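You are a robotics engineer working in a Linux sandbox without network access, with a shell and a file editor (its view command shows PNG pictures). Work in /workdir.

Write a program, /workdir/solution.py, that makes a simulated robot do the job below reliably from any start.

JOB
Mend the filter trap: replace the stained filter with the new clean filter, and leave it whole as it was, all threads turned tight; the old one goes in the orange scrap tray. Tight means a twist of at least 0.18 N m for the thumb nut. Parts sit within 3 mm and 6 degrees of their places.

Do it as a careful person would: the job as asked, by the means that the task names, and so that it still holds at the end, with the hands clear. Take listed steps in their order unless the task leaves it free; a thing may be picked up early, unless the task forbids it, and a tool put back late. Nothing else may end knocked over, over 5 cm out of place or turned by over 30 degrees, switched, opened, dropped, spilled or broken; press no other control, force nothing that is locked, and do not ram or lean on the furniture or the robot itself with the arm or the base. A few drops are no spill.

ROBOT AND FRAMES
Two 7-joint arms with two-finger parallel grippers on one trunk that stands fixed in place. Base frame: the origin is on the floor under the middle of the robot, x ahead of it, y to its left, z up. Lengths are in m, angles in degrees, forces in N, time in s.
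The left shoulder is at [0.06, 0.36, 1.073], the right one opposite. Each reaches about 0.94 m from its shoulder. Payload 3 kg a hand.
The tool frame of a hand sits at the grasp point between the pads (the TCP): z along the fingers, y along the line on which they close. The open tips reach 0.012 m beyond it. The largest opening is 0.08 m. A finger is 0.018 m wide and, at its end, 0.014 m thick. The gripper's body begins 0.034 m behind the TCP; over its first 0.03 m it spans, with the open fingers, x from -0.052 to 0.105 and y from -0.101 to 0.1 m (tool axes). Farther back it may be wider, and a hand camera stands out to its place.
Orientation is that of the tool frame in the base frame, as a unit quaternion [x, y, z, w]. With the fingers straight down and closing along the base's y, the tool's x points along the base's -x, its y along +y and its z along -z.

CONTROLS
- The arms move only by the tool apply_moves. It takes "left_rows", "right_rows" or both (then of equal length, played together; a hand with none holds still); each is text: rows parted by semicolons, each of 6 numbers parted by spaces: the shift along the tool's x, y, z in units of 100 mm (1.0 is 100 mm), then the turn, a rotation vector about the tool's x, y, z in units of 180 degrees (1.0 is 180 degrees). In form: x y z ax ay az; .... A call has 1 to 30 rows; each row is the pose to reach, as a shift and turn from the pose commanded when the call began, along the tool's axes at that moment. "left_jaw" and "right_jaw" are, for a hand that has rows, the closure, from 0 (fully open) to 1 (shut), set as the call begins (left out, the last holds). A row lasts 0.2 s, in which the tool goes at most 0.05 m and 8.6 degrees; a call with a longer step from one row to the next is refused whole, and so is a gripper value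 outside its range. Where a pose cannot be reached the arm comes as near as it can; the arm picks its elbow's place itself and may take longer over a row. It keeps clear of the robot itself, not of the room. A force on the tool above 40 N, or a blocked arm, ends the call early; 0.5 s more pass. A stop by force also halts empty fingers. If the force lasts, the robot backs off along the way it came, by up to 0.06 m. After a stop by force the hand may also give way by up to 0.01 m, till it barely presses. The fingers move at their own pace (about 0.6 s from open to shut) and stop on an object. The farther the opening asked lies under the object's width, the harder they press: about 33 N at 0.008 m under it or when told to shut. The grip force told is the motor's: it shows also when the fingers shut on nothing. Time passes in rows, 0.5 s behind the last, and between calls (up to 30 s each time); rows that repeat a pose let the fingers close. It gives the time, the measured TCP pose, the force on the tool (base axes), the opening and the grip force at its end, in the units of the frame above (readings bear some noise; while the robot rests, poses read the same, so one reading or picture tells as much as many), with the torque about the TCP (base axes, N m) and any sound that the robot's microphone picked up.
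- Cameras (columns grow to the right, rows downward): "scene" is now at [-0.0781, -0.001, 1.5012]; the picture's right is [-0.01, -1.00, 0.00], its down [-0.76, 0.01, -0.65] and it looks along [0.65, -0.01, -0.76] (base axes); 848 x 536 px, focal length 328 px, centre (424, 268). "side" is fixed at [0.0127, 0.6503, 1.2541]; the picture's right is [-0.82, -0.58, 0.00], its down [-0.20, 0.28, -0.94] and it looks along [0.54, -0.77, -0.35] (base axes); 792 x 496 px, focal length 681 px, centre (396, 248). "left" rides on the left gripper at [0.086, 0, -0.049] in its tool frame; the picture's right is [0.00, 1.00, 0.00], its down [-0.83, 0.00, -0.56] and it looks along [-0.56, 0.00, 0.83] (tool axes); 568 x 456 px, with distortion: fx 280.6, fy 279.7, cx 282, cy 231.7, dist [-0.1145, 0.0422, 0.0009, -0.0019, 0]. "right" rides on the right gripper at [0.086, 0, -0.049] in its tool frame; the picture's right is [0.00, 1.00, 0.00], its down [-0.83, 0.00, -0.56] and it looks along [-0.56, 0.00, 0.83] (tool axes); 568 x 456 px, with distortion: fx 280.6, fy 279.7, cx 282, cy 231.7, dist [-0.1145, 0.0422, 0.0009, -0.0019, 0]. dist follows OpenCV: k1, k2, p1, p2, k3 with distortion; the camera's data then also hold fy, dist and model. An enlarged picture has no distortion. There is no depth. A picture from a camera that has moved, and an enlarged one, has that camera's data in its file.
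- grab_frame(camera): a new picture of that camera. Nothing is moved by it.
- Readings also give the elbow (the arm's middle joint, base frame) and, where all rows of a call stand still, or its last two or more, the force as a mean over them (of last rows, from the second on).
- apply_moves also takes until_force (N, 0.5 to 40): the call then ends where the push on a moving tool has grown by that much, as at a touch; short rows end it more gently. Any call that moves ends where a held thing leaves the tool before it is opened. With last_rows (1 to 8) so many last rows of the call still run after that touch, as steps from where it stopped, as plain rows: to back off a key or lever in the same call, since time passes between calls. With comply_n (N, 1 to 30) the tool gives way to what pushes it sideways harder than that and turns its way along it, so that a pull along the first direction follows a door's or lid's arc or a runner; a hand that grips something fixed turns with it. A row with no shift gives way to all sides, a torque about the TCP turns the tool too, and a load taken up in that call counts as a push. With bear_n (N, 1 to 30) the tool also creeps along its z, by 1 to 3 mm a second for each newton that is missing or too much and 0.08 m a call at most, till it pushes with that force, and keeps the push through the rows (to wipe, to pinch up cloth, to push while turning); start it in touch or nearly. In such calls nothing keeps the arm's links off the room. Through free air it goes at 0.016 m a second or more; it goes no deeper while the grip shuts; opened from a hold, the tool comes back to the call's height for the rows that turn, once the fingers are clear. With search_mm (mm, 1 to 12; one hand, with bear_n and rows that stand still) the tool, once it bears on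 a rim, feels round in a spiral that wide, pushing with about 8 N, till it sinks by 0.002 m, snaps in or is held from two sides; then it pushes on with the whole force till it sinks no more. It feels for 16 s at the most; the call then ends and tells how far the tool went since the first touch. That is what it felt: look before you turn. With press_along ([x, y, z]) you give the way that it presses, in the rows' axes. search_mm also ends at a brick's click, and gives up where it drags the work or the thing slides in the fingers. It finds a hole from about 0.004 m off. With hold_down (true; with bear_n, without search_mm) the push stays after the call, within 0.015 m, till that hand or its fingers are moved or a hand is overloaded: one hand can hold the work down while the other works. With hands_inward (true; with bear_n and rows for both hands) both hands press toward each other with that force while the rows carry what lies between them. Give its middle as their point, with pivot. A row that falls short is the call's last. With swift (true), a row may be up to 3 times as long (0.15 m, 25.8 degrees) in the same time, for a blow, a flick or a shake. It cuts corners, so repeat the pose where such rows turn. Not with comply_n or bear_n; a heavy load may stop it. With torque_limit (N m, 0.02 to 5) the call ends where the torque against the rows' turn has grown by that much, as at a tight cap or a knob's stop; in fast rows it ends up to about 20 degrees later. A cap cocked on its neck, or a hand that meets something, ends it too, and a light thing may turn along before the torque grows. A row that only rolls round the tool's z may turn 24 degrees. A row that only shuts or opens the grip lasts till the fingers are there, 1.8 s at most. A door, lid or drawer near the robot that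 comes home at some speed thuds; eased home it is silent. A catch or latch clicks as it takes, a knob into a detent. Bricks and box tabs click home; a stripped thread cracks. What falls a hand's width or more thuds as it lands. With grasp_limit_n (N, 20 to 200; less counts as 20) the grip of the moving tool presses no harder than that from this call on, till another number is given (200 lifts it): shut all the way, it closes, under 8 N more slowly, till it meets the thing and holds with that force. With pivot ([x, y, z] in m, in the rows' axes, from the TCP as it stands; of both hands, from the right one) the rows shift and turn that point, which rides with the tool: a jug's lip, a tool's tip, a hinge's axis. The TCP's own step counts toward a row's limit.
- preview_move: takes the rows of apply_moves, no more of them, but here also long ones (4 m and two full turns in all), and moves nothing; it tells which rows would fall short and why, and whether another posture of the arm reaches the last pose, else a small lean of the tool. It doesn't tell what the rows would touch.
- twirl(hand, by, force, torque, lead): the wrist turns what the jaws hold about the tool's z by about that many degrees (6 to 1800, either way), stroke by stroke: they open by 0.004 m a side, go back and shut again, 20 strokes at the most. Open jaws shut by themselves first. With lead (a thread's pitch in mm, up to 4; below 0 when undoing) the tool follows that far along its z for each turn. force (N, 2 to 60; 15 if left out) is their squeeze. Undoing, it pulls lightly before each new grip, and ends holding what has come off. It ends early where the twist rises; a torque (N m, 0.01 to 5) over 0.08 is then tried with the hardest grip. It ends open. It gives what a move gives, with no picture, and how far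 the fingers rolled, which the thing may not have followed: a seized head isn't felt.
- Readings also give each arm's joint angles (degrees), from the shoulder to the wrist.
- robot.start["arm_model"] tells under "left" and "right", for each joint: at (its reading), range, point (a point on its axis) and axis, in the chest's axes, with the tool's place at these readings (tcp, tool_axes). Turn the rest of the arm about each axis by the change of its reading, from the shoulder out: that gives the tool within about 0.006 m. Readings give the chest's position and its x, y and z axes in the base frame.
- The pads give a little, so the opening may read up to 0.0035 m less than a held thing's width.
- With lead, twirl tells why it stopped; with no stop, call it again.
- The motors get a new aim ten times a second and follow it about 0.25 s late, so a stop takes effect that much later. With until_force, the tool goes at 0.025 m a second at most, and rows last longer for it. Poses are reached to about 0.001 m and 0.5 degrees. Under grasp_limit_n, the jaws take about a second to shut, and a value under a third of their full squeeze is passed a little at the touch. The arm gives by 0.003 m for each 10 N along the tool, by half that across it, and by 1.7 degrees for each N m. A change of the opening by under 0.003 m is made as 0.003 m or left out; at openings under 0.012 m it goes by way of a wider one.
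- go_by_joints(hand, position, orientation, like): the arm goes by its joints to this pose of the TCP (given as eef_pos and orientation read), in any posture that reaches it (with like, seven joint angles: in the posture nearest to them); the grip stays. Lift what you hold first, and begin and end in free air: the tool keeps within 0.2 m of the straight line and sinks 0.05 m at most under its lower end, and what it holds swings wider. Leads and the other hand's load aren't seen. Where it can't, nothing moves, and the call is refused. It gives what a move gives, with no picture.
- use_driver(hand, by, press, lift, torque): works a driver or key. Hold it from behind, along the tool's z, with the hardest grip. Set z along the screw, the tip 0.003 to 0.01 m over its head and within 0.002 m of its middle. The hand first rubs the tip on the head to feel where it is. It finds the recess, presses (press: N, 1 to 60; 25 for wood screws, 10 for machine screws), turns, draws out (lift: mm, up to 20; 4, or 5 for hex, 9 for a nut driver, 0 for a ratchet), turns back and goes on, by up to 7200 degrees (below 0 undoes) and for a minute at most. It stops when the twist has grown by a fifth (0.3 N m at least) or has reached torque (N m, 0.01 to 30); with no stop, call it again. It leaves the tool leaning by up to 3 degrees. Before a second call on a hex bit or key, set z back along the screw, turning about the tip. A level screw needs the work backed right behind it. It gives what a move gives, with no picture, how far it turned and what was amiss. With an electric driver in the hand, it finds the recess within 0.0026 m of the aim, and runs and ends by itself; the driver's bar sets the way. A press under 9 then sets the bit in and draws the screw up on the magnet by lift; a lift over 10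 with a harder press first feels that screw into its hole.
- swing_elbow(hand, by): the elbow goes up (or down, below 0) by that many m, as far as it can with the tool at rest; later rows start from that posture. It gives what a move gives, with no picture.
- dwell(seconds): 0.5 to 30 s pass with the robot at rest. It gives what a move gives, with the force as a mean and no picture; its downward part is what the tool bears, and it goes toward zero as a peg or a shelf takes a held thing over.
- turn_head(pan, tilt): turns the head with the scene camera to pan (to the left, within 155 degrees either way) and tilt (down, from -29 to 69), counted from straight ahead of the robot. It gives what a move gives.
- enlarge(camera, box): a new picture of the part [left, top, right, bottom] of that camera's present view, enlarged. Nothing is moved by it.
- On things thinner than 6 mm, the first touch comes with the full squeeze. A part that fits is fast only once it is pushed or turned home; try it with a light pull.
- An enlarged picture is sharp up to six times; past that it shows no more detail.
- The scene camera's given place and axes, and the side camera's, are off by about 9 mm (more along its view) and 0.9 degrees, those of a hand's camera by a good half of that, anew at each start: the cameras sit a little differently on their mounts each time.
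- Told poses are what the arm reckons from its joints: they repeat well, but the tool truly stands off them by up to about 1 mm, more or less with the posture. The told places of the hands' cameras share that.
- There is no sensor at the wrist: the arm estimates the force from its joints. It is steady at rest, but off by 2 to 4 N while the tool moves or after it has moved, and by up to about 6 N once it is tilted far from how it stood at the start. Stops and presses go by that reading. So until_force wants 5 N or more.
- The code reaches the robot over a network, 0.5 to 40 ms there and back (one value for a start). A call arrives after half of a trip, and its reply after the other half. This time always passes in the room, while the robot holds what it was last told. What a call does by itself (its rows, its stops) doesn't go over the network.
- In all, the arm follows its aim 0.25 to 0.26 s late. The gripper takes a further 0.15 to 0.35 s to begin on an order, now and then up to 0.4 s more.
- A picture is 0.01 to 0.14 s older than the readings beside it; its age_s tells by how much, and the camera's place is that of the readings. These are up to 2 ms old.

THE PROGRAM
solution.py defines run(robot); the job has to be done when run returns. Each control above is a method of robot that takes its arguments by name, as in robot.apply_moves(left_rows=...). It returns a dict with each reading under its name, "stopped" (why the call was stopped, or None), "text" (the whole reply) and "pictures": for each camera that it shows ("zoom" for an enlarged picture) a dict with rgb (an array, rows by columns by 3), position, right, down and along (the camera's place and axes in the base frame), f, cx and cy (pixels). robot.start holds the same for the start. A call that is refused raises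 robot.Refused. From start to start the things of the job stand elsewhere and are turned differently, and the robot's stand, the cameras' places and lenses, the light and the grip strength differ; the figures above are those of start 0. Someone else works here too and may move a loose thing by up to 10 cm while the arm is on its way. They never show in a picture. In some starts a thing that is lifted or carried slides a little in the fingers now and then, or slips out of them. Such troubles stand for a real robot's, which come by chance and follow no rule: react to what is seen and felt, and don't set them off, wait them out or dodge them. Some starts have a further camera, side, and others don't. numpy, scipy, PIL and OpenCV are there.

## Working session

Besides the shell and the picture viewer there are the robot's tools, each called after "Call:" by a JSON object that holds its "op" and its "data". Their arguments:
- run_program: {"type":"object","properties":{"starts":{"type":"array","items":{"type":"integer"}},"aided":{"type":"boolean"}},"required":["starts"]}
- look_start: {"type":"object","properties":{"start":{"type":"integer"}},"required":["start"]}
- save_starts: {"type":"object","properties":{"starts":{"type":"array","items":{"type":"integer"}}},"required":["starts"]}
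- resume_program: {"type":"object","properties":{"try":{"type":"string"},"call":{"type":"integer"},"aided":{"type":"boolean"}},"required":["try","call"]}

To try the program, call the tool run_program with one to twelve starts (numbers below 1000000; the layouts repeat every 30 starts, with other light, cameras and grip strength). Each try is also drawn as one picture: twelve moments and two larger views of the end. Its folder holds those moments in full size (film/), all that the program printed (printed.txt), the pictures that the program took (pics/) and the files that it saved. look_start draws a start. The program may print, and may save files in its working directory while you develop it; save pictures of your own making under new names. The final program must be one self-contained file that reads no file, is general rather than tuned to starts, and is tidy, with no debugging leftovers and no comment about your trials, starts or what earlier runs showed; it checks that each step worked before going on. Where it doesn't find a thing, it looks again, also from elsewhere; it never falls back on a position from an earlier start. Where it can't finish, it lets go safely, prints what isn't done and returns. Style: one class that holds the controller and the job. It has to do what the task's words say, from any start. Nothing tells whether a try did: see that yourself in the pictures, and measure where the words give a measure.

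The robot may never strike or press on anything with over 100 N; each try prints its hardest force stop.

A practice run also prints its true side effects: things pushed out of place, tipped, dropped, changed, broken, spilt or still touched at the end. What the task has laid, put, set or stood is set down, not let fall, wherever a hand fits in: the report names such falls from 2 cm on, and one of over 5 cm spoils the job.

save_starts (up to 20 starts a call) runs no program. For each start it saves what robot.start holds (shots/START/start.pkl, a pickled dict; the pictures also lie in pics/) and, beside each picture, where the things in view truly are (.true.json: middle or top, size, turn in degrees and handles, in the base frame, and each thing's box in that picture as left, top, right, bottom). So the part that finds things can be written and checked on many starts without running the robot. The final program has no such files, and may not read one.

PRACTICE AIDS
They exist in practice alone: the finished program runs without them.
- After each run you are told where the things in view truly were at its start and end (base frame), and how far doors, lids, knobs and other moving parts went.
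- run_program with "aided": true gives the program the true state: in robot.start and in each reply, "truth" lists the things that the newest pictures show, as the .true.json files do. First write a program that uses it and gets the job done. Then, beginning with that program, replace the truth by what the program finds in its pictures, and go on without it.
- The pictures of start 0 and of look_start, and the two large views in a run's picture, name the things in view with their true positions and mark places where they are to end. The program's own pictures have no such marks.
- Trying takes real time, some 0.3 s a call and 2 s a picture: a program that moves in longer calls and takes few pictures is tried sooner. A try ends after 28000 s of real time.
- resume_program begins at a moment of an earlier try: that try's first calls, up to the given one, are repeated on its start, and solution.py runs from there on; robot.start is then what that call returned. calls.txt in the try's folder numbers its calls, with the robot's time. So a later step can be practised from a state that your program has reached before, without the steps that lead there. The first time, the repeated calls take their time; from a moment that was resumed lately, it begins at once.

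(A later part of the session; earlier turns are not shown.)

```bash
cd /workdir && sed -n 1,420p src/p3_job.py
```

```text
# ---------------------------------------------------------------- the robot and the job

HANDS = ('left', 'right')
SIDE = {'left': 1, 'right': -1}
NUTS = ('first nut', 'second nut')
BENCH_GUESS = 0.76      # a first guess of the bench's height; the hand cameras measure it
CRUISE = 0.12           # height over the bench at which a hand and its load clear the trap
EASY_REACH = 0.80       # level distance from a shoulder that needs hardly any lean
ARM_STRETCH = 0.707     # from shoulder to wrist, a little short of a straight arm
WRIST_PLAY = 140        # yaw to either side of the wrist's middle
STROKE = 270            # turn of a nut in one grip
PITCH = 0.001
TWIST = 0.3             # N m, with a margin over the 0.18 that counts as tight
FOUND = 0.45            # least score of a fit that is believed
CALIBRATION_VIEWS = ((0, 0.075, 0, 0), (-85, 0.075, 0, 0), (-40, 0.11, 0, -20), (0, 0.11, 22, 0),
                     (0, 0.11, -22, 0), (40, 0.13, 0, 0), (85, 0.075, 0, 0))  # yaw, distance, leans


class TrapMender:
    """Controller and job. InterruptedError asks for a step anew; RuntimeError gives the job up."""

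    def __init__(self, robot):
        self.robot = robot
        self.reading = robot.start
        self.aim = {hand: self.tool(hand) for hand in HANDS}
        self.shoulder = {hand: np.add(robot.start['chest position'], robot.start['arm_model'][hand]['point'][0])
                         for hand in HANDS}
        self.mount = {hand: inv(self.tool(hand)) @ camera_pose(robot.start['pictures'][hand]) for hand in HANDS}
        self.correction = {camera: np.eye(4) for camera in HANDS + ('scene',)}
        self.resting = dict.fromkeys(HANDS, False)
        self.hand = HANDS[0]        # the hand at work; the other one rests
        self.traps = {}             # the trap's pose as each hand reckons it
        self.where = {}             # the last seen pose of each part that isn't in the hand
        self.load = None            # the part in the hand
        self.grip = None            # its pose in the tool's frame
        self.bare = self.strange = None
        self.snags = []             # places where the hand met something unforeseen

    # ------------------------------------------------------------ readings

    def call(self, control, **arguments):
        reply = getattr(self.robot, control)(**arguments)
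        if 'left_eef_pos' in reply:
            self.reading = reply
        return reply

    def tool(self, hand=None):
        hand = hand or self.hand
        pose = shift(*self.reading[hand + '_eef_pos'])
        pose[:3, :3] = Rotation.from_quat(self.reading[hand + '_orientation']).as_matrix()
        return pose

    @property
    def opening(self):
        return self.reading[self.hand + '_opening']

    @property
    def trap(self):
        return self.traps[self.hand]

    @property
    def bench(self):
        return self.trap[2, 3]

    def seat(self, name):
        return self.trap @ shift(*SEAT[name])

    def holds(self, name):
        return (abs(self.opening - SHAPES[name]['width'] + 0.0007) < 0.0035
                and self.reading[self.hand + '_finger_force'] > 8)

    # ------------------------------------------------------------ reach and clearance

    def distance(self, hand, pose):
        return norm(pose[:2, 3] - self.shoulder[hand][:2])

    def bearing(self, pose):
        x, y = pose[:2, 3] - self.shoulder[self.hand][:2]
        return np.degrees(np.arctan2(y, x))

    def wrist_middle(self, pose):
        return self.bearing(pose) - 45 * SIDE[self.hand]

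    def yaw(self, pose):
        """A tool pose's yaw, counted the way round that the wrist can take."""
        middle = self.wrist_middle(pose)
        return middle + wrap(heading(pose @ DOWN) - middle)

    def stretch(self, pose):
        arm = pose[:3, 3] - 0.207 * pose[:3, 2] - self.shoulder[self.hand]
        along = arm @ pose[:3, 2]
        return np.hypot(norm(arm - along * pose[:3, 2]) - 0.088, along)

    def drawn_in(self, pose):
        """A pose, drawn toward the shoulder till it is within reach."""
        for _ in range(3):
            over = max(0.0, self.stretch(pose) - ARM_STRETCH)
            angle = np.radians(self.bearing(pose))
            pose = shift(-over * np.cos(angle), -over * np.sin(angle)) @ pose
        return pose

    def obstacles(self, but):
        """The known things as upright discs: x, y, radius and the height of the top."""
        things = dict(self.where, trap=self.trap)
        discs = [(*carry(pose, [x, y, top])[:2], radius, carry(pose, [x, y, top])[2])
                 for name, pose in things.items() if name != but for x, y, radius, top in SHAPES[name]['discs']]
        return np.array(discs + self.snags)

    def effort(self, pose, opening, discs):
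        """How awkward a tool pose is: reach, wrist, and the room left round fingers and hand."""
        over = self.stretch(pose) - ARM_STRETCH
        twisted = abs(self.yaw(pose) - self.wrist_middle(pose))
        if over > 0.002 or twisted > WRIST_PLAY:
            return np.inf
        fingers = [(x, side * (opening / 2 + out), z, radius) for side in (-1, 1) for x in (-0.004, 0.004)
                   for out, z, radius in ((0.007, 0.012, 0.008), (0.011, -0.01, 0.012))]
        body = [(x, y, -0.034, 0.014) for x in np.linspace(-0.042, 0.095, 7) for y in np.linspace(-0.09, 0.09, 9)]
        spheres = np.array(fingers + body)
        points, radii = carry(pose, spheres[:, :3]), spheres[:, 3]
        low = points[:, 2] - radii * np.hypot(*pose[:2, 2])
        beside = norm(points[:, None, :2] - discs[:, :2], axis=2) - radii[:, None] - discs[:, 2]
        known = np.maximum(beside, low[:, None] - discs[:, 3]).min(0)
        strange = np.maximum(lookup(self.strange, points) - radii, low - self.bench - 0.05)

        def tight(gap, wanted):
            return np.sum(np.square(np.clip(1 - gap / wanted, 0, 3)))

        return (tight(known, 0.01) + 2 * tight(low[len(fingers):].min() - self.bench, 0.015)
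                + 2 * tight(low.min() - self.bench, 0.001) + 0.6 * tight(strange[:len(fingers)].min(), 0.01)
                + 0.02 * tight(strange[len(fingers):].min(), 0.01) + 0.3 * tight(-over + 0.002, 0.008)
                + 0.2 * (abs(self.yaw(pose) - self.bearing(pose)) / 90) ** 2)

    def easiest(self, options, name):
        """Of (tool pose, cost) options, the one that suits the arm and the surroundings best."""
        discs, opening = self.obstacles(name), self.gape(name)
        costs = [cost + self.effort(pose, opening, discs) for pose, cost in options]
        return options[int(np.argmin(costs))][0] if options and np.isfinite(min(costs)) else None

    @staticmethod
    def gape(name):
        """The opening with which the fingers go round a part."""
        return SHAPES[name]['width'] + 0.012

    # ------------------------------------------------------------ moving

    def play(self, poses, opening=None, **options):
        """Send the hand through poses. Tells why it was stopped, if it was."""
        hand = self.hand
        if opening is not None:
            options[hand + '_jaw'] = float(np.clip(1 - opening / 0.08, 0, 1))
        for first in range(0, len(poses), 30):
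            batch, start, rows = poses[first:first + 30], self.aim[hand], [np.zeros(6)]
            for pose in batch:
                row = unscrew(inv(start) @ pose)
                if norm(row[3:] - rows[-1][3:]) > np.pi:
                    row[3:] *= 1 - 2 * np.pi / norm(row[3:])
                rows.append(row)
            text = ';'.join(' '.join('%.5f' % v for v in np.r_[10 * r[:3], r[3:] / np.pi]) for r in rows[1:])
            stopped = self.call('apply_moves', **{hand + '_rows': text}, **options)['stopped']
            self.aim[hand] = self.tool() if stopped or 'bear_n' in options else batch[-1]
            if stopped and "row's line" in stopped and norm(batch[-1][:3, 3] - start[:3, 3]) > 0.001:
                way = (batch[-1] - start)[:3, 3] / norm((batch[-1] - start)[:3, 3])
                if norm(unscrew(inv(start) @ batch[-1])[3:]) < 0.01:
                    self.aim[hand] = shift(*way * (way @ (self.tool() - start)[:3, 3])) @ start
            if self.load and not self.holds(self.load):
                raise InterruptedError('the %s has left the fingers' % self.load)
            if stopped:
                return stopped
        return None

    def path(self, goal, step):
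        """Even steps to a goal, turning the way that the wrist allows."""
        ends = (self.aim[self.hand], goal)
        states = [np.r_[pose[:3, 3], self.yaw(pose), unscrew(turn(z=-self.yaw(pose)) @ pose @ DOWN)[3:]]
                  for pose in ends]
        change = states[1] - states[0]
        angle = np.hypot(change[3], np.degrees(norm(change[4:])))
        count = int(max(1, np.ceil(norm(change[:3]) / step), np.ceil(angle / 7.5)))
        return [shift(*s[:3]) @ turn(z=s[3]) @ screw(np.r_[0, 0, 0, s[4:]]) @ DOWN
                for s in np.linspace(*states, count + 1)[1:]]

    def move(self, goal, opening=None, step=0.035):
        """Move through free air. Tells whether the hand got there."""
        for _ in range(2):
            stopped = self.play(self.path(goal, step) + [goal], opening)
            miss = unscrew(inv(self.aim[self.hand]) @ self.tool())
            if stopped:
                raise InterruptedError('the %s hand was stopped: %s' % (self.hand, stopped))
            if norm(miss[:3]) < 0.002 and norm(miss[3:]) < 0.015:
                self.aim[self.hand] = self.aim[self.hand] @ screw(0.2 * miss)
                return True
            self.aim[self.hand] = self.tool()
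        return False

    def rise(self, height, step=0.02):
        """Go straight up to a height, if the hand is lower."""
        gap = height - self.aim[self.hand][2, 3]
        if gap > 0.003:
            self.move(self.drawn_in(raised(self.aim[self.hand], gap)), step=step)

    def travel(self, goal, opening=None):
        """Up, across and down to a goal. Tells whether the hand got there."""
        self.resting[self.hand] = False
        cruise = self.bench + CRUISE
        if apart(goal, self.aim[self.hand]) > 0.015 or abs(self.yaw(goal) - self.yaw(self.aim[self.hand])) > 5:
            self.rise(cruise)
            if goal[2, 3] < cruise - 0.003:
                self.move(self.drawn_in(raised(goal, cruise - goal[2, 3])), opening)
        return self.move(goal, opening, step=0.035 if goal[2, 3] > cruise else 0.015)

    def feel(self, goal, force=6):
        """Move straight toward a goal till something is touched. Tells the way that was left."""
        for _ in range(5):
            before = self.tool()
            stopped = self.play(self.path(goal, 0.003), until_force=force)
            left = norm((goal - self.tool())[:3, 3])
            if not stopped or left < 0.0045 or norm((before - self.tool())[:3, 3]) < 0.001:
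                break
        return left if stopped else 0.0

    def roll(self, angle, sink=0.0, opening=None, **options):
        """Turn about the tool's own axis (clockwise from above) while sinking along it."""
        start, count = self.aim[self.hand], int(np.ceil(abs(angle) / 23))
        poses = [start @ shift(z=sink * t) @ turn(z=angle * t) for t in np.linspace(0, 1, count + 1)]
        return self.play(poses if opening is not None else poses[1:], opening, **options)

    def roll_back(self, yaw_from_middle):
        aim = self.aim[self.hand]
        self.roll(self.yaw(aim) - self.wrist_middle(aim) - yaw_from_middle)

    def shut(self, name):
        self.play([self.aim[self.hand]], 0, grasp_limit_n=SHAPES[name]['squeeze'])
        if not self.holds(name):
            self.play([self.aim[self.hand]] * 4)
        return self.holds(name)

    def open(self, opening):
        self.load = None
        for _ in range(3):
            self.play([self.aim[self.hand]], opening)
            if self.opening > opening - 0.004:
                break

    def rest(self):
        """Take the working hand up and aside."""
        if not self.resting[self.hand]:
            x, y, z = self.shoulder[self.hand] + [0.33, 0.07 * SIDE[self.hand], 0.04]
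            if self.traps:
                self.rise(self.bench + CRUISE + 0.05)
            self.move(shift(x, y, z) @ DOWN, step=0.045)
            self.resting[self.hand] = True

    def rest_both(self):
        for hand in sorted(HANDS, key=lambda h: h != self.hand):
            self.use(hand)
        self.rest()

    def use(self, hand):
        if hand != self.hand:
            self.rest()
            self.hand = hand

    # ------------------------------------------------------------ looking

    def look(self, point=None, radius=None, camera=None):
        """A sharp view of what lies within a radius of a point, or all that the camera sees."""
        camera = camera or self.hand
        on_hand = camera in HANDS
        lens = self.robot.start['pictures'][camera] if on_hand else self.call(
            'grab_frame', camera=camera)['pictures'][camera]
        size = np.array(lens['rgb'].shape[1::-1])
        half, middle = size / 2, size / 2
        if point is not None:
            pose = (self.tool() @ self.mount[camera] if on_hand else camera_pose(lens)) @ self.correction[camera]
            middle = pixels(dict(pose=pose, focal=lens['f'], centre=[lens['cx'], lens['cy']]), point)
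            half = half * np.clip(lens['f'] * radius / norm(point - pose[:3, 3]) / half[0], 0.17, 1)
            middle = np.clip(middle, half, size - half)
        box = [int(round(v)) for v in np.r_[middle - half, middle + half]]
        picture = self.call('enlarge', camera=camera, box=box)['pictures']['zoom']
        fingers = (self.tool(), finger_solids(self.opening)) if on_hand else None
        return view_of(picture, self.correction[camera], fingers)

    def overlook(self, pose, height, yaw=0):
        """Hold the camera so that it looks down on a place from a height."""
        above = shift(*pose[:2, 3], self.bench + height) @ turn(z=self.bearing(pose) + yaw) @ DOWN
        self.travel(self.drawn_in(above @ shift(x=0.6 * max(0, height - 0.12))), 0.08 if not self.load else None)

    def inspect(self, name, guess, spread=0.012):
        """The pose of a part that should be close to a guess, or None."""
        model = SHAPES[name]
        view = self.look(carry(guess, [0, 0, model['height'] / 2]), 0.62 * model['size'] + spread + 0.008)
        yaws = model['yaws'] if len(model['yaws']) < 5 else (0, -4, 4)
        fit = search(view, model, [guess @ turn(z=yaw) for yaw in yaws], spread, LOOSE)
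        return fit['pose'] if fit['score'] > FOUND else None

    def scan(self, view, name, near, within):
        """The likeliest pose of a part in a wide view, or None."""
        model = SHAPES[name]
        fits = spot(view, model, self.bench, near[:3, 3], within, LOOSE if view['fingers'] else FLAT)
        if name in SEAT:
            seat = self.seat(name)
            fits.append(search(view, model, [seat @ turn(z=yaw) for yaw in model['yaws'][:3]], 0.015, LOOSE))
        twin = [self.where[n] for n in NUTS if name in NUTS and n != name and n in self.where]
        fits = [fit for fit in fits if fit['score'] > FOUND and all(apart(fit['pose'], t) > 0.018 for t in twin)]
        return max(fits, key=lambda fit: fit['score'])['pose'] if fits else None

    def hunt(self, name):
        """Find a part that isn't where it was: from above, with the head, then all over the bench."""
        last = self.where.pop(name, self.trap)
        places = [(last, 0.17, 0), (last, 0.22, -70), None, (last, 0.22, 70)]
        places += [(shift(x, y) @ self.trap, 0.22, 0) for x in (-0.1, 0.1) for y in (-0.2, 0, 0.2, 0.4)]
        for place in places:
            if place is None:
                self.rest_both()
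                view = self.look(self.trap[:3, 3], 0.45, 'scene')
            else:
                self.use(min(HANDS, key=lambda h: self.distance(h, place[0]) - 0.1 * (h == self.hand)))
                self.overlook(*place)
                view = self.look()
            pose = self.scan(view, name, last, 0.5)
            if pose is not None:
                self.where[name] = pose
                return
        raise RuntimeError('the %s is nowhere to be seen' % name)

    def check_grip(self):
        """Measure how the load sits in the fingers. Tells how far it has shifted (m)."""
        model, tool, before = SHAPES[self.load], self.tool(), self.grip
        view = self.look(carry(tool @ before, [0, 0, model['height'] / 2]), 0.7 * model['size'] + 0.012)
        normal = tool[:3, 3] - view['pose'][:3, 3]
        yaws = model['yaws'] if len(model['yaws']) < 5 else (0,)
        for tilts, spread in (((0,), 0.004), ((0, -10, 10, -20, 20, -35, 35), 0.012)):
            guesses = [tool @ turn(y=tilt) @ before @ turn(z=yaw) for tilt in tilts for yaw in yaws]
            fit = search(view, model, guesses, spread, LOOSE, normal)
            if fit['score'] > 0.6:
                break
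        if fit['score'] > FOUND:
            self.grip = inv(tool) @ fit['pose']
            if self.load != 'lid':
                self.grip = self.grip @ turn(z=-heading(inv(before) @ self.grip))
        return norm((self.grip - before)[:3, 3])

    # ------------------------------------------------------------ the survey

    def find_trap(self):
        """A rough pose of the trap from the head's camera."""
        for pan, tilt in ((5, 47), (5, 35), (35, 47), (-25, 47), (5, 60)):
            self.call('turn_head', pan=pan, tilt=tilt)
            ahead = carry(turn(z=pan), [0.72 / np.tan(np.radians(tilt)), 0, BENCH_GUESS])
            view = self.look(ahead, 0.58, 'scene')
            for height in BENCH_GUESS + np.array([0, -0.06, 0.06]):
                fits = spot(view, SHAPES['trap'], height, ahead, 0.5)
                if fits and fits[0]['score'] > 0.35:
                    return view, fits[0]['pose']
        raise RuntimeError('the trap is nowhere to be seen')

    def measure_trap(self, rough):
        """Look at the trap from all round, which tells its pose and how the hand's camera sits."""
        model, sightings = SHAPES['trap'], []
        self.traps[self.hand] = rough
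        for height, yaw in ((0.23, 0), (0.2, -50), (0.2, 50)):
            self.overlook(rough, height, yaw)
            view = self.look(carry(rough, [0, 0, 0.04]), 0.15)
            guesses = [raised(rough, z) @ turn(z=a) for z in (0, -0.02, 0.02) for a in (0, -5, 5)]
            fit = search(view, model, guesses, 0.06, LOOSE)
            if fit['score'] > FOUND:
                self.traps[self.hand] = fit['pose']
                break
        else:
            raise RuntimeError('the %s hand does not see the trap' % self.hand)
        for yaw, distance, sideways, forward in CALIBRATION_VIEWS:
            middle = shift(*carry(self.trap, [0, 0, 0.065]))
            self.travel(self.drawn_in(middle @ turn(z=self.bearing(middle) + yaw) @ DOWN
                                      @ turn(sideways, forward) @ shift(z=-distance)))
            view = self.look(middle[:3, 3], 0.095)
            fit = search(view, model, [raised(self.trap, z) for z in (0, -0.006, 0.006)], 0.02, LOOSE)
            if fit['score'] > FOUND:
                told = view['pose'] @ inv(self.correction[self.hand])
                sightings.append((told, inv(view['pose']) @ fit['pose'], fit['certainty']))
                self.correction[self.hand], self.traps[self.hand] = calibrate(sightings)
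        if len(sightings) < 4:
            raise RuntimeError('the %s hand sees the trap too poorly' % self.hand)

    def survey(self):
        self.rest_both()
        view, rough = self.find_trap()
        for hand in sorted(HANDS, key=lambda h: -self.distance(h, rough)):
            self.use(hand)
            self.measure_trap(next(iter(self.traps.values()), rough))
        self.where = {name: self.seat(name) for name in SEAT if name != 'clean filter'}
        self.correction['scene'] = inv(view['pose']) @ shift(*(self.trap - rough)[:3, 3]) @ view['pose']
        view['pose'] = view['pose'] @ self.correction['scene']
        known = [(SHAPES['trap'], self.trap)]
        for name in ('tray', 'clean filter'):
            fits = spot(view, SHAPES[name], self.bench, self.trap[:3, 3], 0.42)
            if fits and fits[0]['score'] > FOUND:
                self.where[name] = fits[0]['pose']
                known.append((SHAPES[name], fits[0]['pose']))
        self.bare, self.strange = chart_bench(view, self.trap, known)
        for name in ('tray', 'clean filter'):
            if name not in self.where:
                self.hunt(name)

    # ------------------------------------------------------------ picking up

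    def grasps(self, name, onward):
        """Ways to take a part: (tool pose, cost). A far goal asks for a leaning grip."""
        model, pose = SHAPES[name], self.where[name]
        if name != 'lid':
            pose = pose @ turn(z=-heading(pose))
        if slant(pose) < 4:
            pose = shift(*carry(pose, [0, 0, model['grip']])) @ turn(z=heading(pose)) @ shift(z=-model['grip'])
        wanted = np.degrees((onward - EASY_REACH + 0.008) / 0.207)
        return [(pose @ shift(z=model['grip']) @ turn(z=yaw) @ DOWN @ turn(y=lean),
                 0.15 * abs(lean) + 0.5 * max(0, wanted - abs(lean)))
                for yaw in ((90, 270) if name == 'lid' else range(0, 360, 10))
                for lean in (0, *[s * a for a in (1, 2, 4, 7, 10, 14, 18, 23) for s in (-1, 1)])]

    def pick(self, name, goal):
        """Take a part up with the hand that best serves its way to a goal."""
```

```bash
cd /workdir && sed -n 420,800p src/p3_job.py
```

```text
        """Take a part up with the hand that best serves its way to a goal."""
        for _ in range(6):
            source = self.where[name]
            able = [h for h in HANDS if self.distance(h, source) < EASY_REACH]
            self.use(min(able, key=lambda h: max(self.distance(h, source), self.distance(h, goal)))
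                     if able else min(HANDS, key=lambda h: self.distance(h, source)))
            onward = self.distance(self.hand, goal) if self.serves(goal) else 0
            grasp = self.easiest(self.grasps(name, onward), name)
            if grasp is None:
                raise RuntimeError('the %s is out of reach' % name)
            self.travel(self.drawn_in(grasp @ shift(z=-0.055)), 0.08)
            seen = self.inspect(name, source)
            if seen is None:
                self.hunt(name)
                continue
            self.where[name] = seen
            if apart(seen, source) > 0.01 or abs(slant(seen) - slant(source)) > 8:
                continue
            options = [(pose, cost + norm(unscrew(inv(grasp) @ pose)[3:])) for pose, cost in self.grasps(name, onward)]
            grasp = self.easiest(options, name)
            if grasp is not None and self.take(name, grasp):
                return
        raise RuntimeError('the %s could not be picked up' % name)

    def take(self, name, grasp):
        """Go round a part, grip it and lift it. Tells whether it came along."""
        self.travel(self.drawn_in(grasp @ shift(z=-0.045)), self.gape(name))
        if self.feel(grasp, 9) > 0.003:
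            self.snags += [(*carry(self.tool(), [0, side * (self.opening / 2 + 0.007), 0])[:2], 0.002,
                            self.tool()[2, 3] - 0.012) for side in (-1, 1)]
        elif self.shut(name):
            self.load, self.grip = name, inv(self.tool()) @ self.where.pop(name)
            self.snags = []
            if self.draw_out():
                self.check_grip()
                return True
            self.where[name] = self.tool() @ self.grip
        self.open(self.gape(name))
        self.move(self.drawn_in(self.aim[self.hand] @ shift(z=-0.05)), step=0.015)
        return False

    def draw_out(self):
        """Lift the load gently off what it sits on. Tells whether it came free."""
        return self.feel(self.drawn_in(raised(self.aim[self.hand], 0.025)), 15) < 0.004

    def serves(self, goal):
        """Whether the working hand should go to a goal, rather than hand its load over."""
        return self.distance(self.hand, goal) < max(EASY_REACH, min(self.distance(h, goal) for h in HANDS) + 0.001)

    # ------------------------------------------------------------ putting down

    def holds_for(self, target, yaws=None, cost=0.0):
        """Ways to hold the load at a target: (tool pose, cost). It may tip a little, for reach."""
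        if yaws is None:
            yaws = (0, 180) if self.load == 'lid' else range(0, 360, 10)
        angle = np.radians(self.bearing(target))
        outward = np.array([np.sin(angle), -np.cos(angle), 0])
        tips = (0,) if self.distance(self.hand, target) < EASY_REACH - 0.03 else (0, 1, 2, 3.5)
        return [(shift(*target[:3, 3]) @ turn(*tip * outward) @ shift(*-target[:3, 3]) @ target @ turn(z=yaw)
                 @ inv(self.grip), cost + 0.25 * tip ** 2) for yaw in yaws for tip in tips]

    def bring_over(self, options, height):
        """Hold the load a height over its place, as its grip is seen to be. Gives the tool's goal."""
        goal = self.easiest(options, self.load)
        if goal is None:
            raise InterruptedError('the %s cannot be held at its place' % self.load)
        target = goal @ self.grip
        self.travel(self.drawn_in(raised(goal, height + 0.012)))
        self.check_grip()
        goal = target @ inv(self.grip)
        self.move(raised(goal, height), step=0.01)
        return goal

    def release(self):
        """Let go of the load where it stands, and see how it lies. Gives its pose, or None."""
        name, pose = self.load, self.tool() @ self.grip
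        self.where[name] = pose
        self.open(self.gape(name))
        self.move(self.drawn_in(self.aim[self.hand] @ shift(z=-0.055)), step=0.015)
        seen = self.inspect(name, pose)
        if seen is not None:
            self.where[name] = seen
        return seen

    def free_places(self, hands):
        """Places on the bare bench for the load, within easy reach of some hands: (pose, cost)."""
        model = SHAPES[self.load]
        places = GRID[::4, ::4].reshape(-1, 2)
        places = places[(lookup(self.bare, places) > 0.025) & (norm(places - self.trap[:2, 3], axis=1) < 0.55)]
        others = np.array([(*carry(pose, [x, y, 0])[:2], radius) for name, pose in self.where.items()
                           for x, y, radius in SHAPES[name].get('room', [(0, 0, 0.07)])] + [s[:3] for s in self.snags])
        cost = norm(places - self.trap[:2, 3], axis=1)
        for hand in hands:
            reach = norm(places - self.shoulder[hand][:2], axis=1)
            across = SIDE[hand] * (self.shoulder[hand][1] - places[:, 1])
            cost += 30 * np.maximum(reach - 0.76, 0) + 10 * np.maximum(0.36 - reach, 0) + np.maximum(across - 0.4, 0)
        found = []
        for yaw in (range(0, 180, 30) if self.load == 'lid' else (0,)):
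            gap = np.inf
            for x, y, radius in model['room']:
                at = places + carry(turn(z=yaw), [x, y, 0])[:2]
                beside = (norm(at[:, None] - others[:, :2], axis=2) - others[:, 2]).min(1)
                gap = np.minimum(gap, np.minimum(lookup(self.bare, at), beside + 0.01) - radius)
            total = cost + 0.3 * np.square(np.maximum(1 - gap / 0.022, 0))
            found += [(shift(*places[i], self.bench) @ turn(z=yaw), total[i]) for i in np.argsort(total)[:20]]
        return sorted(found, key=lambda place: place[1])[:20]

    def looks_bare(self, target):
        """Whether the hand's camera sees bare bench at a target."""
        model = SHAPES[self.load]
        view = self.look(target[:3, 3], model['size'])
        points = carry(target, np.concatenate([level(ring(r * share, 12, x), 0) for x, _, r in model['room']
                                               for share in (0.3, 0.6, 0.9)]))
        points = points[~hidden(view, points, *view['fingers'])
                        & ~hidden(view, points, self.tool() @ self.grip, model['solids'])]
        return len(points) < 5 or sample(colour_mask(view, 'green'), pixels(view, points)[None]).mean() > 0.7

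    def put_on_bench(self, hands=()):
        for attempt in range(5):
            yaws = None if self.load == 'lid' else range(0, 360, 30)
            goal = self.easiest([option for place, cost in self.free_places({self.hand, *hands})
                                 for option in self.holds_for(place, yaws, 3 * cost)], self.load)
            if goal is None:
                break
            target = goal @ self.grip
            self.travel(self.drawn_in(raised(goal, self.bench + CRUISE - goal[2, 3])))
            if attempt > 2 or self.looks_bare(target):
                goal = self.bring_over([(goal, 0)], 0.035)
                if 0 < self.feel(raised(goal, -0.007)) < 0.012:
                    return self.release()
                self.rise(self.bench + CRUISE)
            self.snags.append((*target[:2, 3], 0.03, self.bench + 0.03))
        raise RuntimeError('there is no free place for the %s' % self.load)

    def see_tray(self):
        """Look at the tray from above; where it has gone, find it again."""
        self.overlook(self.where['tray'], CRUISE + 0.03)
        pose = self.scan(self.look(), 'tray', self.where['tray'], 0.25)
        if pose is not None:
            self.where['tray'] = pose
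        return pose is not None

    def put_in_tray(self):
        tray, depth = self.where['tray'], SHAPES['tray']['floor']
        options = [option for x in np.linspace(-0.021, 0.021, 5) for y in np.linspace(-0.018, 0.018, 5)
                   for option in self.holds_for(shift(*carry(tray, [x, y, 0])[:2], self.bench + depth),
                                                range(0, 360, 15), 20 * np.hypot(x, y))]
        goal = self.bring_over(options, 0.035)
        if self.feel(raised(goal, -0.007)) > 0.016:
            self.rise(self.bench + CRUISE)
            return False
        self.release()
        return True

    def put_in_trap(self):
        """Lower the load into its seat, feeling round where it catches. Tells whether it went home."""
        name = self.load
        for _ in range(3):
            goal = self.bring_over(self.holds_for(self.seat(name)), SHAPES[name]['entry'] + 0.005)
            self.feel(raised(goal, -0.004))
            if self.tool()[2, 3] > goal[2, 3] + 0.0025:
                self.play([self.aim[self.hand]], bear_n=8, search_mm=2.5)
                self.feel(raised(self.aim[self.hand], goal[2, 3] - 0.004 - self.aim[self.hand][2, 3]))
            if self.tool()[2, 3] < goal[2, 3] + 0.0025:
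                self.release()
                return True
            self.draw_out()
        return False

    def sits(self, name, within=0.0025):
        seat, pose = self.seat(name), self.where[name]
        return apart(pose, seat) < within and abs(pose[2, 3] - seat[2, 3]) < 0.003 and slant(pose) < 5

    # ------------------------------------------------------------ the nuts

    def over_stud(self, name, yaw_from_middle):
        """The tool pose that grips a nut on its stud, leaning no more than the reach demands."""
        at = shift(*carry(self.where.get(name, self.seat(name)), [0, 0, SHAPES[name]['grip']]))
        angle = np.radians(self.bearing(at))
        for tip in np.arange(0, 6, 0.5):
            pose = (at @ turn(tip * np.sin(angle), -tip * np.cos(angle))
                    @ turn(z=self.wrist_middle(at) + yaw_from_middle) @ DOWN)
            if self.stretch(pose) < ARM_STRETCH:
                return pose
        raise RuntimeError('the %s is out of reach' % name)

    def go_round_nut(self, name, yaw_from_middle):
        """Bring the open fingers round a nut that is on its stud."""
        self.use(min(HANDS, key=lambda h: self.distance(h, self.seat(name))))
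        self.travel(self.over_stud(name, yaw_from_middle) @ shift(z=-0.05), self.gape(name))
        seen = self.inspect(name, self.where[name])
        if seen is None or apart(seen, self.seat(name)) > 0.003:
            self.hunt(name)
            return False
        self.where[name] = raised(self.seat(name), max(0, seen[2, 3] - self.seat(name)[2, 3]))
        if self.feel(self.over_stud(name, yaw_from_middle), 9) > 0.003:
            raise InterruptedError('the fingers do not get round the %s' % name)
        return True

    def comes_up(self):
        """Pull lightly on the gripped nut. Tells whether it follows the hand."""
        start, low = self.aim[self.hand], self.tool()[2, 3]
        self.play([start @ shift(z=-0.0045)] * 2)
        free = self.tool()[2, 3] - low > 0.003
        if not free:
            self.play([start])
        return free

    def unscrew_nut(self, name):
        """Turn a nut off its stud and lift it. Tells whether it was on the stud."""
        if not self.go_round_nut(name, -STROKE / 2):
            return False
        for _ in range(16):
            self.roll(-STROKE, -PITCH * STROKE / 360, 0, grasp_limit_n=200)
            if not self.holds(name):
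                raise InterruptedError('the %s is not between the fingers' % name)
            if self.comes_up():
                del self.where[name]
                self.load, self.grip = name, DOWN @ shift(z=-SHAPES[name]['grip'])
                if self.draw_out():
                    self.check_grip()
                    return True
                self.where[name] = self.tool() @ self.grip
                raise InterruptedError('the %s is still caught' % name)
            self.open(self.gape(name))
            self.roll_back(-STROKE / 2)
        raise InterruptedError('the %s does not come off' % name)

    def start_nut(self):
        """Set the held nut on its stud and turn it till the thread holds. Tells whether it does."""
        name = self.load
        for _ in range(3):
            upright = self.over_stud(name, STROKE / 2) @ DOWN @ shift(z=-SHAPES[name]['grip'])
            upright = upright @ turn(z=heading(DOWN @ self.grip))
            goal = self.bring_over([(upright @ inv(self.grip), 0)], SHAPES[name]['entry'] + 0.005)
            self.feel(raised(goal, 0.001))
            start = self.aim[self.hand] @ self.grip
            self.play([start @ shift(z=-0.0005 - PITCH * a / 360) @ turn(z=-a) @ inv(self.grip)
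                       for a in np.linspace(0, 240, 31)[1:]])
            if not self.comes_up():
                self.where[name] = raised(self.seat(name), (self.tool() @ self.grip - self.seat(name))[2, 3])
                self.open(self.gape(name))
                return True
            self.draw_out()
        return False

    def tighten_nut(self, name):
        """Run a started nut down and tighten it; the open fingers are round it. Tells whether it is tight."""
        lowest = self.seat(name)[2, 3]
        for _ in range(20):
            self.roll_back(STROKE / 2)
            self.move(self.over_stud(name, STROKE / 2))
            if not self.shut(name):
                return False
            sink = min(PITCH * STROKE / 360, max(0, self.where[name][2, 3] - lowest))
            stopped = self.roll(STROKE, sink, torque_limit=TWIST)
            self.where[name] = raised(self.where[name], -sink)
            self.open(self.gape(name))
            if (stopped or not sink) and self.twist_holds():
                self.move(self.aim[self.hand] @ shift(z=-0.05), step=0.015)
                seen = self.inspect(name, self.seat(name))
                return seen is not None and seen[2, 3] < lowest + 0.002
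        return False

    def twist_holds(self):
        """Try the nut with the hardest grip. Tells whether it stands the twist twice running."""
        for _ in range(2):
            reply = self.call('twirl', hand=self.hand, by=180, force=30, torque=TWIST, lead=1000 * PITCH)
            self.aim[self.hand] = self.tool()
            self.open(self.gape(NUTS[0]))
            if 'torque asked for' not in reply['text']:
                return False
        return True

    # ------------------------------------------------------------ the steps

    def on_trap(self, name):
        return apart(self.where[name], self.trap) < 0.075 and self.where[name][2, 3] > self.bench + 0.003

    def set_aside(self, name):
        if not (name in NUTS and self.on_trap(name) and self.unscrew_nut(name)):
            self.pick(name, self.where[name])
        return self.put_on_bench() is not None

    def fetch(self, name, goal):
        """Get a part into the hand that serves a goal, by way of the bench if need be."""
        for _ in range(3):
            self.pick(name, goal)
            if self.serves(goal):
                return
            self.put_on_bench(HANDS)
        raise RuntimeError('the %s cannot be handed over' % name)

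    def scrap(self, name):
        tray = self.where['tray']
        self.fetch(name, tray)
        if not (self.see_tray() and self.serves(self.where['tray']) and self.put_in_tray()):
            self.put_on_bench(HANDS)
            self.hunt('tray')
            return False
        x, y, z = carry(inv(self.where['tray']), self.where[name][:3, 3])
        return abs(x) < 0.035 and abs(y) < 0.035 and z < 0.015

    def fit(self, name):
        self.fetch(name, self.seat(name))
        if not self.put_in_trap():
            self.put_on_bench()
            return False
        return self.sits(name)

    def screw_on(self, name):
        if not (self.on_trap(name) and self.go_round_nut(name, STROKE / 2)):
            self.fetch(name, self.seat(name))
            if not self.start_nut():
                self.put_on_bench()
                return False
        return self.tighten_nut(name)

    def recover(self):
        """After a mishap: set down what is still held, and find what has fallen."""
        name = self.load
        if name and self.holds(name):
            self.put_on_bench()
            return
        if name:
            self.where[name] = self.tool() @ self.grip
            self.load = None
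        self.open(max(self.opening, 0.036))
        self.rise(self.bench + CRUISE)
        if name:
            self.call('dwell', seconds=1.5)
            self.hunt(name)

    def carry_out(self, step, name):
        """Do a step till it is seen to have worked."""
        troubled = False
        for _ in range(8):
            try:
                if troubled:
                    self.recover()
                troubled = False
                if step(name):
                    return
            except InterruptedError as trouble:
                print('Trouble: %s.' % trouble)
                troubled = True
        raise RuntimeError('it did not work after several tries')

    def withdraw(self):
        """Set down whatever is held, and take the hands clear."""
        for action in (lambda: self.load and self.holds(self.load) and self.put_on_bench(),
                       lambda: self.traps and self.open(max(self.opening, 0.036)), self.rest_both):
            try:
                action()
            except (InterruptedError, RuntimeError, self.robot.Refused) as trouble:
                print('While withdrawing: %s.' % trouble)

    def mend(self):
        steps = [(self.set_aside, name, 'take off the ') for name in NUTS + ('lid', 'collar')]
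        steps += [(self.scrap, 'stained filter', 'scrap the ')]
        steps += [(self.fit, name, 'put in the ') for name in ('clean filter', 'collar', 'lid')]
        steps += [(self.screw_on, name, 'tighten the ') for name in NUTS]
        try:
            self.survey()
            while steps:
                self.carry_out(*steps[0][:2])
                steps.pop(0)
            print('The trap is mended.')
        except (InterruptedError, RuntimeError, self.robot.Refused) as reason:
            print('Stopped: %s.' % reason)
            print('Not done: %s.' % '; '.join(words + name for _, name, words in steps))
        self.withdraw()


def run(robot):
    TrapMender(robot).mend()
```

```bash
cd /workdir && cat src/p4_debug.py; cat x_torque.py; cat lg.sh; cat src/tl.py; ls runs | tail -30
```

```text
# ================================================================ development only
import os, pickle, time, traceback, sys
np.set_printoptions(precision=1, suppress=True, linewidth=200)
TRUE = {'first nut': 'thumb nut', 'second nut': 'thumb nut', 'lid': 'trap lid', 'collar': 'red collar',
        'clean filter': 'clean filter', 'stained filter': 'stained filter', 'tray': 'scrap tray'}
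_LOG = []
def log(*a):
    with open('log.txt', 'a') as f: f.write(' '.join(str(x) for x in a) + '\n')
_search = search
_state = dict(n=0, fits=[], view=None, me=None)
def search(view, model, *a, **k):
    f = _search(view, model, *a, **k); _state['fits'].append((view, model, f)); return f
def _flush():
    v = _state['view']
    if v is None: return
    im = np.clip(v['rgb'], 0, 255).astype(np.uint8)[..., ::-1].copy()
    fits = sorted([x for x in _state['fits'] if x[0] is v], key=lambda x: -x[2]['score'])[:3]
    for _, m, f in fits:
        w = outline(v, m, f['pose'])[1]
        for u in w: im[int(round(u[1])), int(round(u[0]))] = (0, 255, 0) if f['score'] > FOUND else (0, 0, 255)
        if len(w): cv2.putText(im, '%.2f' % f['score'], tuple(int(x) for x in np.clip(w.min(0), 30, 500)), 0, .5, (0, 255, 255), 1)
    cv2.putText(im, _state['tag'], (5, im.shape[0] - 6), 0, .5, (0, 255, 255), 1)
    os.makedirs('dbg', exist_ok=True)
    cv2.imwrite('dbg%03d.jpg' % _state['n'], im, [1, 88])
    _state['fits'] = []; _state['view'] = None
class Debug(TrapMender):
    truth = None; ncall = 0
    def call(self, control, **k):
        o = super().call(control, **k); self.ncall += 1
        if o.get('truth'): self.truth = o['truth']
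        if control in ('apply_moves', 'twirl', 'dwell'):
            h = self.hand
            opts = {a: (round(b, 2) if isinstance(b, float) else b) for a, b in k.items() if 'rows' not in a}
            n = k.get(h + '_rows', '').count(';') + 1
            extra = [l for l in o['text'].split('\n') if not l.startswith(('left', 'right', 'chest', 'head', 't:', 'truth', 'stops so'))]
            log('   #%d t%.1f' % (self.ncall, o['t']), sys._getframe(2).f_code.co_name, h[0], n, opts, np.array(o[h + '_eef_pos']) * 1000, 'yaw%.0f' % self.yaw(self.tool()), 'F', o[h + '_ft_force'], 'Tz', o[h + '_wrist_torque'][2], 'op', o[h + '_opening'], o[h + '_finger_force'], (o['stopped'] or '')[:150], str(extra)[:400] if extra and not o['stopped'] or control == 'twirl' or 'search_mm' in k else '')
        if control == 'twirl' and self.truth:
            oo = super().call("enlarge", camera=self.hand, box=[150,150,420,400])
            self.ncall += 1; log('  NUTS', [(t['centre'], t['yaw']) for t in oo.get("truth") or [] if t['name'] == 'thumb nut'], [k for k in o if 'roll' in k])
        if control == 'enlarge': self.pic = o['pictures']['zoom']
        return o
    def look(self, *a, **k):
        _flush()
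        v = super().look(*a, **k); _state['n'] += 1; _state['view'] = v
        _state['tag'] = '%d %s %s' % (_state['n'], sys._getframe(1).f_code.co_name, self.load or '')
        ok, jpg = cv2.imencode('.png', self.pic['rgb'])
        if os.environ.get('KEEP', '1') == '1':
            pickle.dump(dict(png=jpg, pic={k: x for k, x in self.pic.items() if k != 'rgb'}, pose=v['pose'], fingers=v['fingers'] and (self.tool(), self.opening), truth=self.truth, tag=_state['tag'], grip=self.grip, where=dict(self.where), trap=self.traps.get(self.hand)), open('view%03d.pkl' % _state['n'], 'wb'))
        log('  look', _state['tag'])
        return v
    def err(self, name, pose):
        if pose is None: return None
        c = carry(pose, [0, 0, SHAPES[name]['height'] / 2]); s = 'at %s slant %.1f yaw %.1f' % (c * 1000, slant(pose), heading(pose))
        sc = max([f['score'] for _, _, f in _state['fits']], default=0)
        T = [t for t in self.truth or [] if t['name'] == TRUE[name] and 'centre' in t]
        if T:
            t = min(T, key=lambda t: norm(c - t['centre'])); s += ' ERR %s tilt %s yaw %s' % ((c - t['centre']) * 1000, t['tilt'], t['yaw'])
        return s + ' score %.2f' % sc
    def inspect(self, name, *a, **k):
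        p = super().inspect(name, *a, **k); log('  INSPECT', name, self.err(name, p), '' if p is not None else [round(f['score'], 2) for _, _, f in _state['fits']]); return p
    def scan(self, view, name, *a, **k):
        p = super().scan(view, name, *a, **k); log('  SCAN', name, self.err(name, p)); return p
    def check_grip(self, *a, **k):
        r = super().check_grip(*a, **k); g = self.grip @ shift(z=SHAPES[self.load]['grip'])
        log('  GRIP', self.load, g[:3, 3] * 1000, 'axis', np.degrees(g[:2, 2]), self.err(self.load, self.tool() @ self.grip)); return r
    def measure_trap(self, *a):
        super().measure_trap(*a); log('TRAP', self.hand, self.trap[:3, 3] * 1000, 'yaw %.2f slant %.2f' % (heading(self.trap), slant(self.trap)), 'fix', unscrew(self.correction[self.hand]) * 1000)
    def carry_out(self, step, name):
        log('STEP', step.__name__, name, 'call', self.ncall, 't', self.reading['t']); 
        pickle.dump({k: v for k, v in self.__dict__.items() if k not in ('robot', 'reading', 'pic', 'truth')}, open('state%04d.pkl' % self.ncall, 'wb'))
        super().carry_out(step, name)
    def recover(self):
        log('RECOVER', self.load, 'call', self.ncall); super().recover()
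    def hunt(self, name):
        log('HUNT', name); super().hunt(name)
def run(robot):
    t0 = time.time(); me = Debug(robot)
    try: me.mend()
    except Exception: traceback.print_exc(file=sys.stdout)
    _flush()
    print('sim %.0f s, real %.0f s, calls %d' % (me.reading['t'], time.time() - t0, me.ncall))

def resume(robot, run_dir, state):
    me = Debug.__new__(Debug); me.__dict__.update(pickle.load(open('/workdir/runs/%s/state%04d.pkl' % (run_dir, state), 'rb')))
    me.robot = robot; me.reading = robot.start
    for h in HANDS:
        if h not in robot.start['pictures']: robot.start['pictures'][h] = robot.grab_frame(camera=h)['pictures'][h]
    me.aim = {h: me.tool(h) for h in HANDS}; me.ncall = 0
    return me

def run(robot):
    me = resume(robot, '014_start56', 338)
    name = 'second nut'; me.hand = 'left'; me.where[name] = me.seat(name); me.resting['left'] = False
    def yaw():
        p = me.inspect(name, me.seat(name), 0.004)
        t = min([t for t in me.truth if t['name'] == 'thumb nut'], key=lambda t: norm(np.array(t['centre'][:2]) - me.seat(name)[:2, 3]))
        return '%.1f/%d' % ((heading(p) % 30) if p is not None else -1, t['yaw'])
    for rep in range(3):
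        me.roll_back(0 + 11 * rep); me.move(me.over_stud(name, 0 + 11 * rep)); out = ['tight ' + yaw()]
        me.shut(name); me.roll(-40); me.open(0.037); out.append('loose ' + yaw())
        for tq in (0.1, 0.14, 0.18, 0.22, 0.26, 0.3, 0.35, 0.42):
            r = me.call('twirl', hand='left', by=60, force=30, torque=tq, lead=1); me.aim['left'] = me.tool(); me.open(0.037)
            out.append('%.2f:%s%d %s' % (tq, 'T' if 'torque asked' in r['text'] else '-', r['fingers rolled'], yaw()))
        print(' | '.join(out))
#!/bin/bash
# lg.sh run_start from to  -> compact log lines
sed -n "$2,$3p" /workdir/runs/$1/log.txt | sed -E "s/\['stops so far[^]]*\]//; s/'(left|right)_jaw'/j/; s/'grasp_limit_n'/g/; s/'until_force'/uf/; s/stopped in row ([0-9]+) \((left|right) hand\): (.{32}).*/STOP\1 \3/; s/  +/ /g" | cut -c1-${4:-190}
exec(open('p1_geom.py').read()+open('p2_vis.py').read())
import pickle,sys,time,json,glob
sys.path.insert(0,'..'); from mont import mont
np.set_printoptions(precision=2,suppress=True,linewidth=160)
def draw(view,fits):
    im=np.clip(view['rgb'],0,255).astype(np.uint8)[...,::-1].copy()
    for m,f in fits:
        _,w,_=outline(view,m,f['pose'])
        for u in w: im[int(round(u[1])),int(round(u[0]))]=(0,255,0) if f['score']>.45 else (0,0,255)
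        if len(w): cv2.putText(im,'%.2f'%f['score'],tuple(int(x) for x in w.max(0)),0,.4,(0,255,255),1)
    return im
def load(f):
    d=pickle.load(open(f,'rb')); pic=dict(d['pic']); pic['rgb']=cv2.imdecode(d['png'],1)
    v=view_of(pic); v['pose']=d['pose']; v['fingers']=d['fingers'] and (d['fingers'][0],finger_solids(d['fingers'][1])); d['v']=v; return d
003_start0
004_start0
005_start0
006_start0
007_start0
008_start0
009_start0
010_start0
011_start0
012_start0
012_start13
012_start2
012_start21
012_start28
012_start7
013_start0
013_start13
014_start31
014_start32
014_start33
014_start35
014_start36
014_start38
014_start39
014_start40
014_start51
014_start53
014_start56
014_start58
015_start56
```

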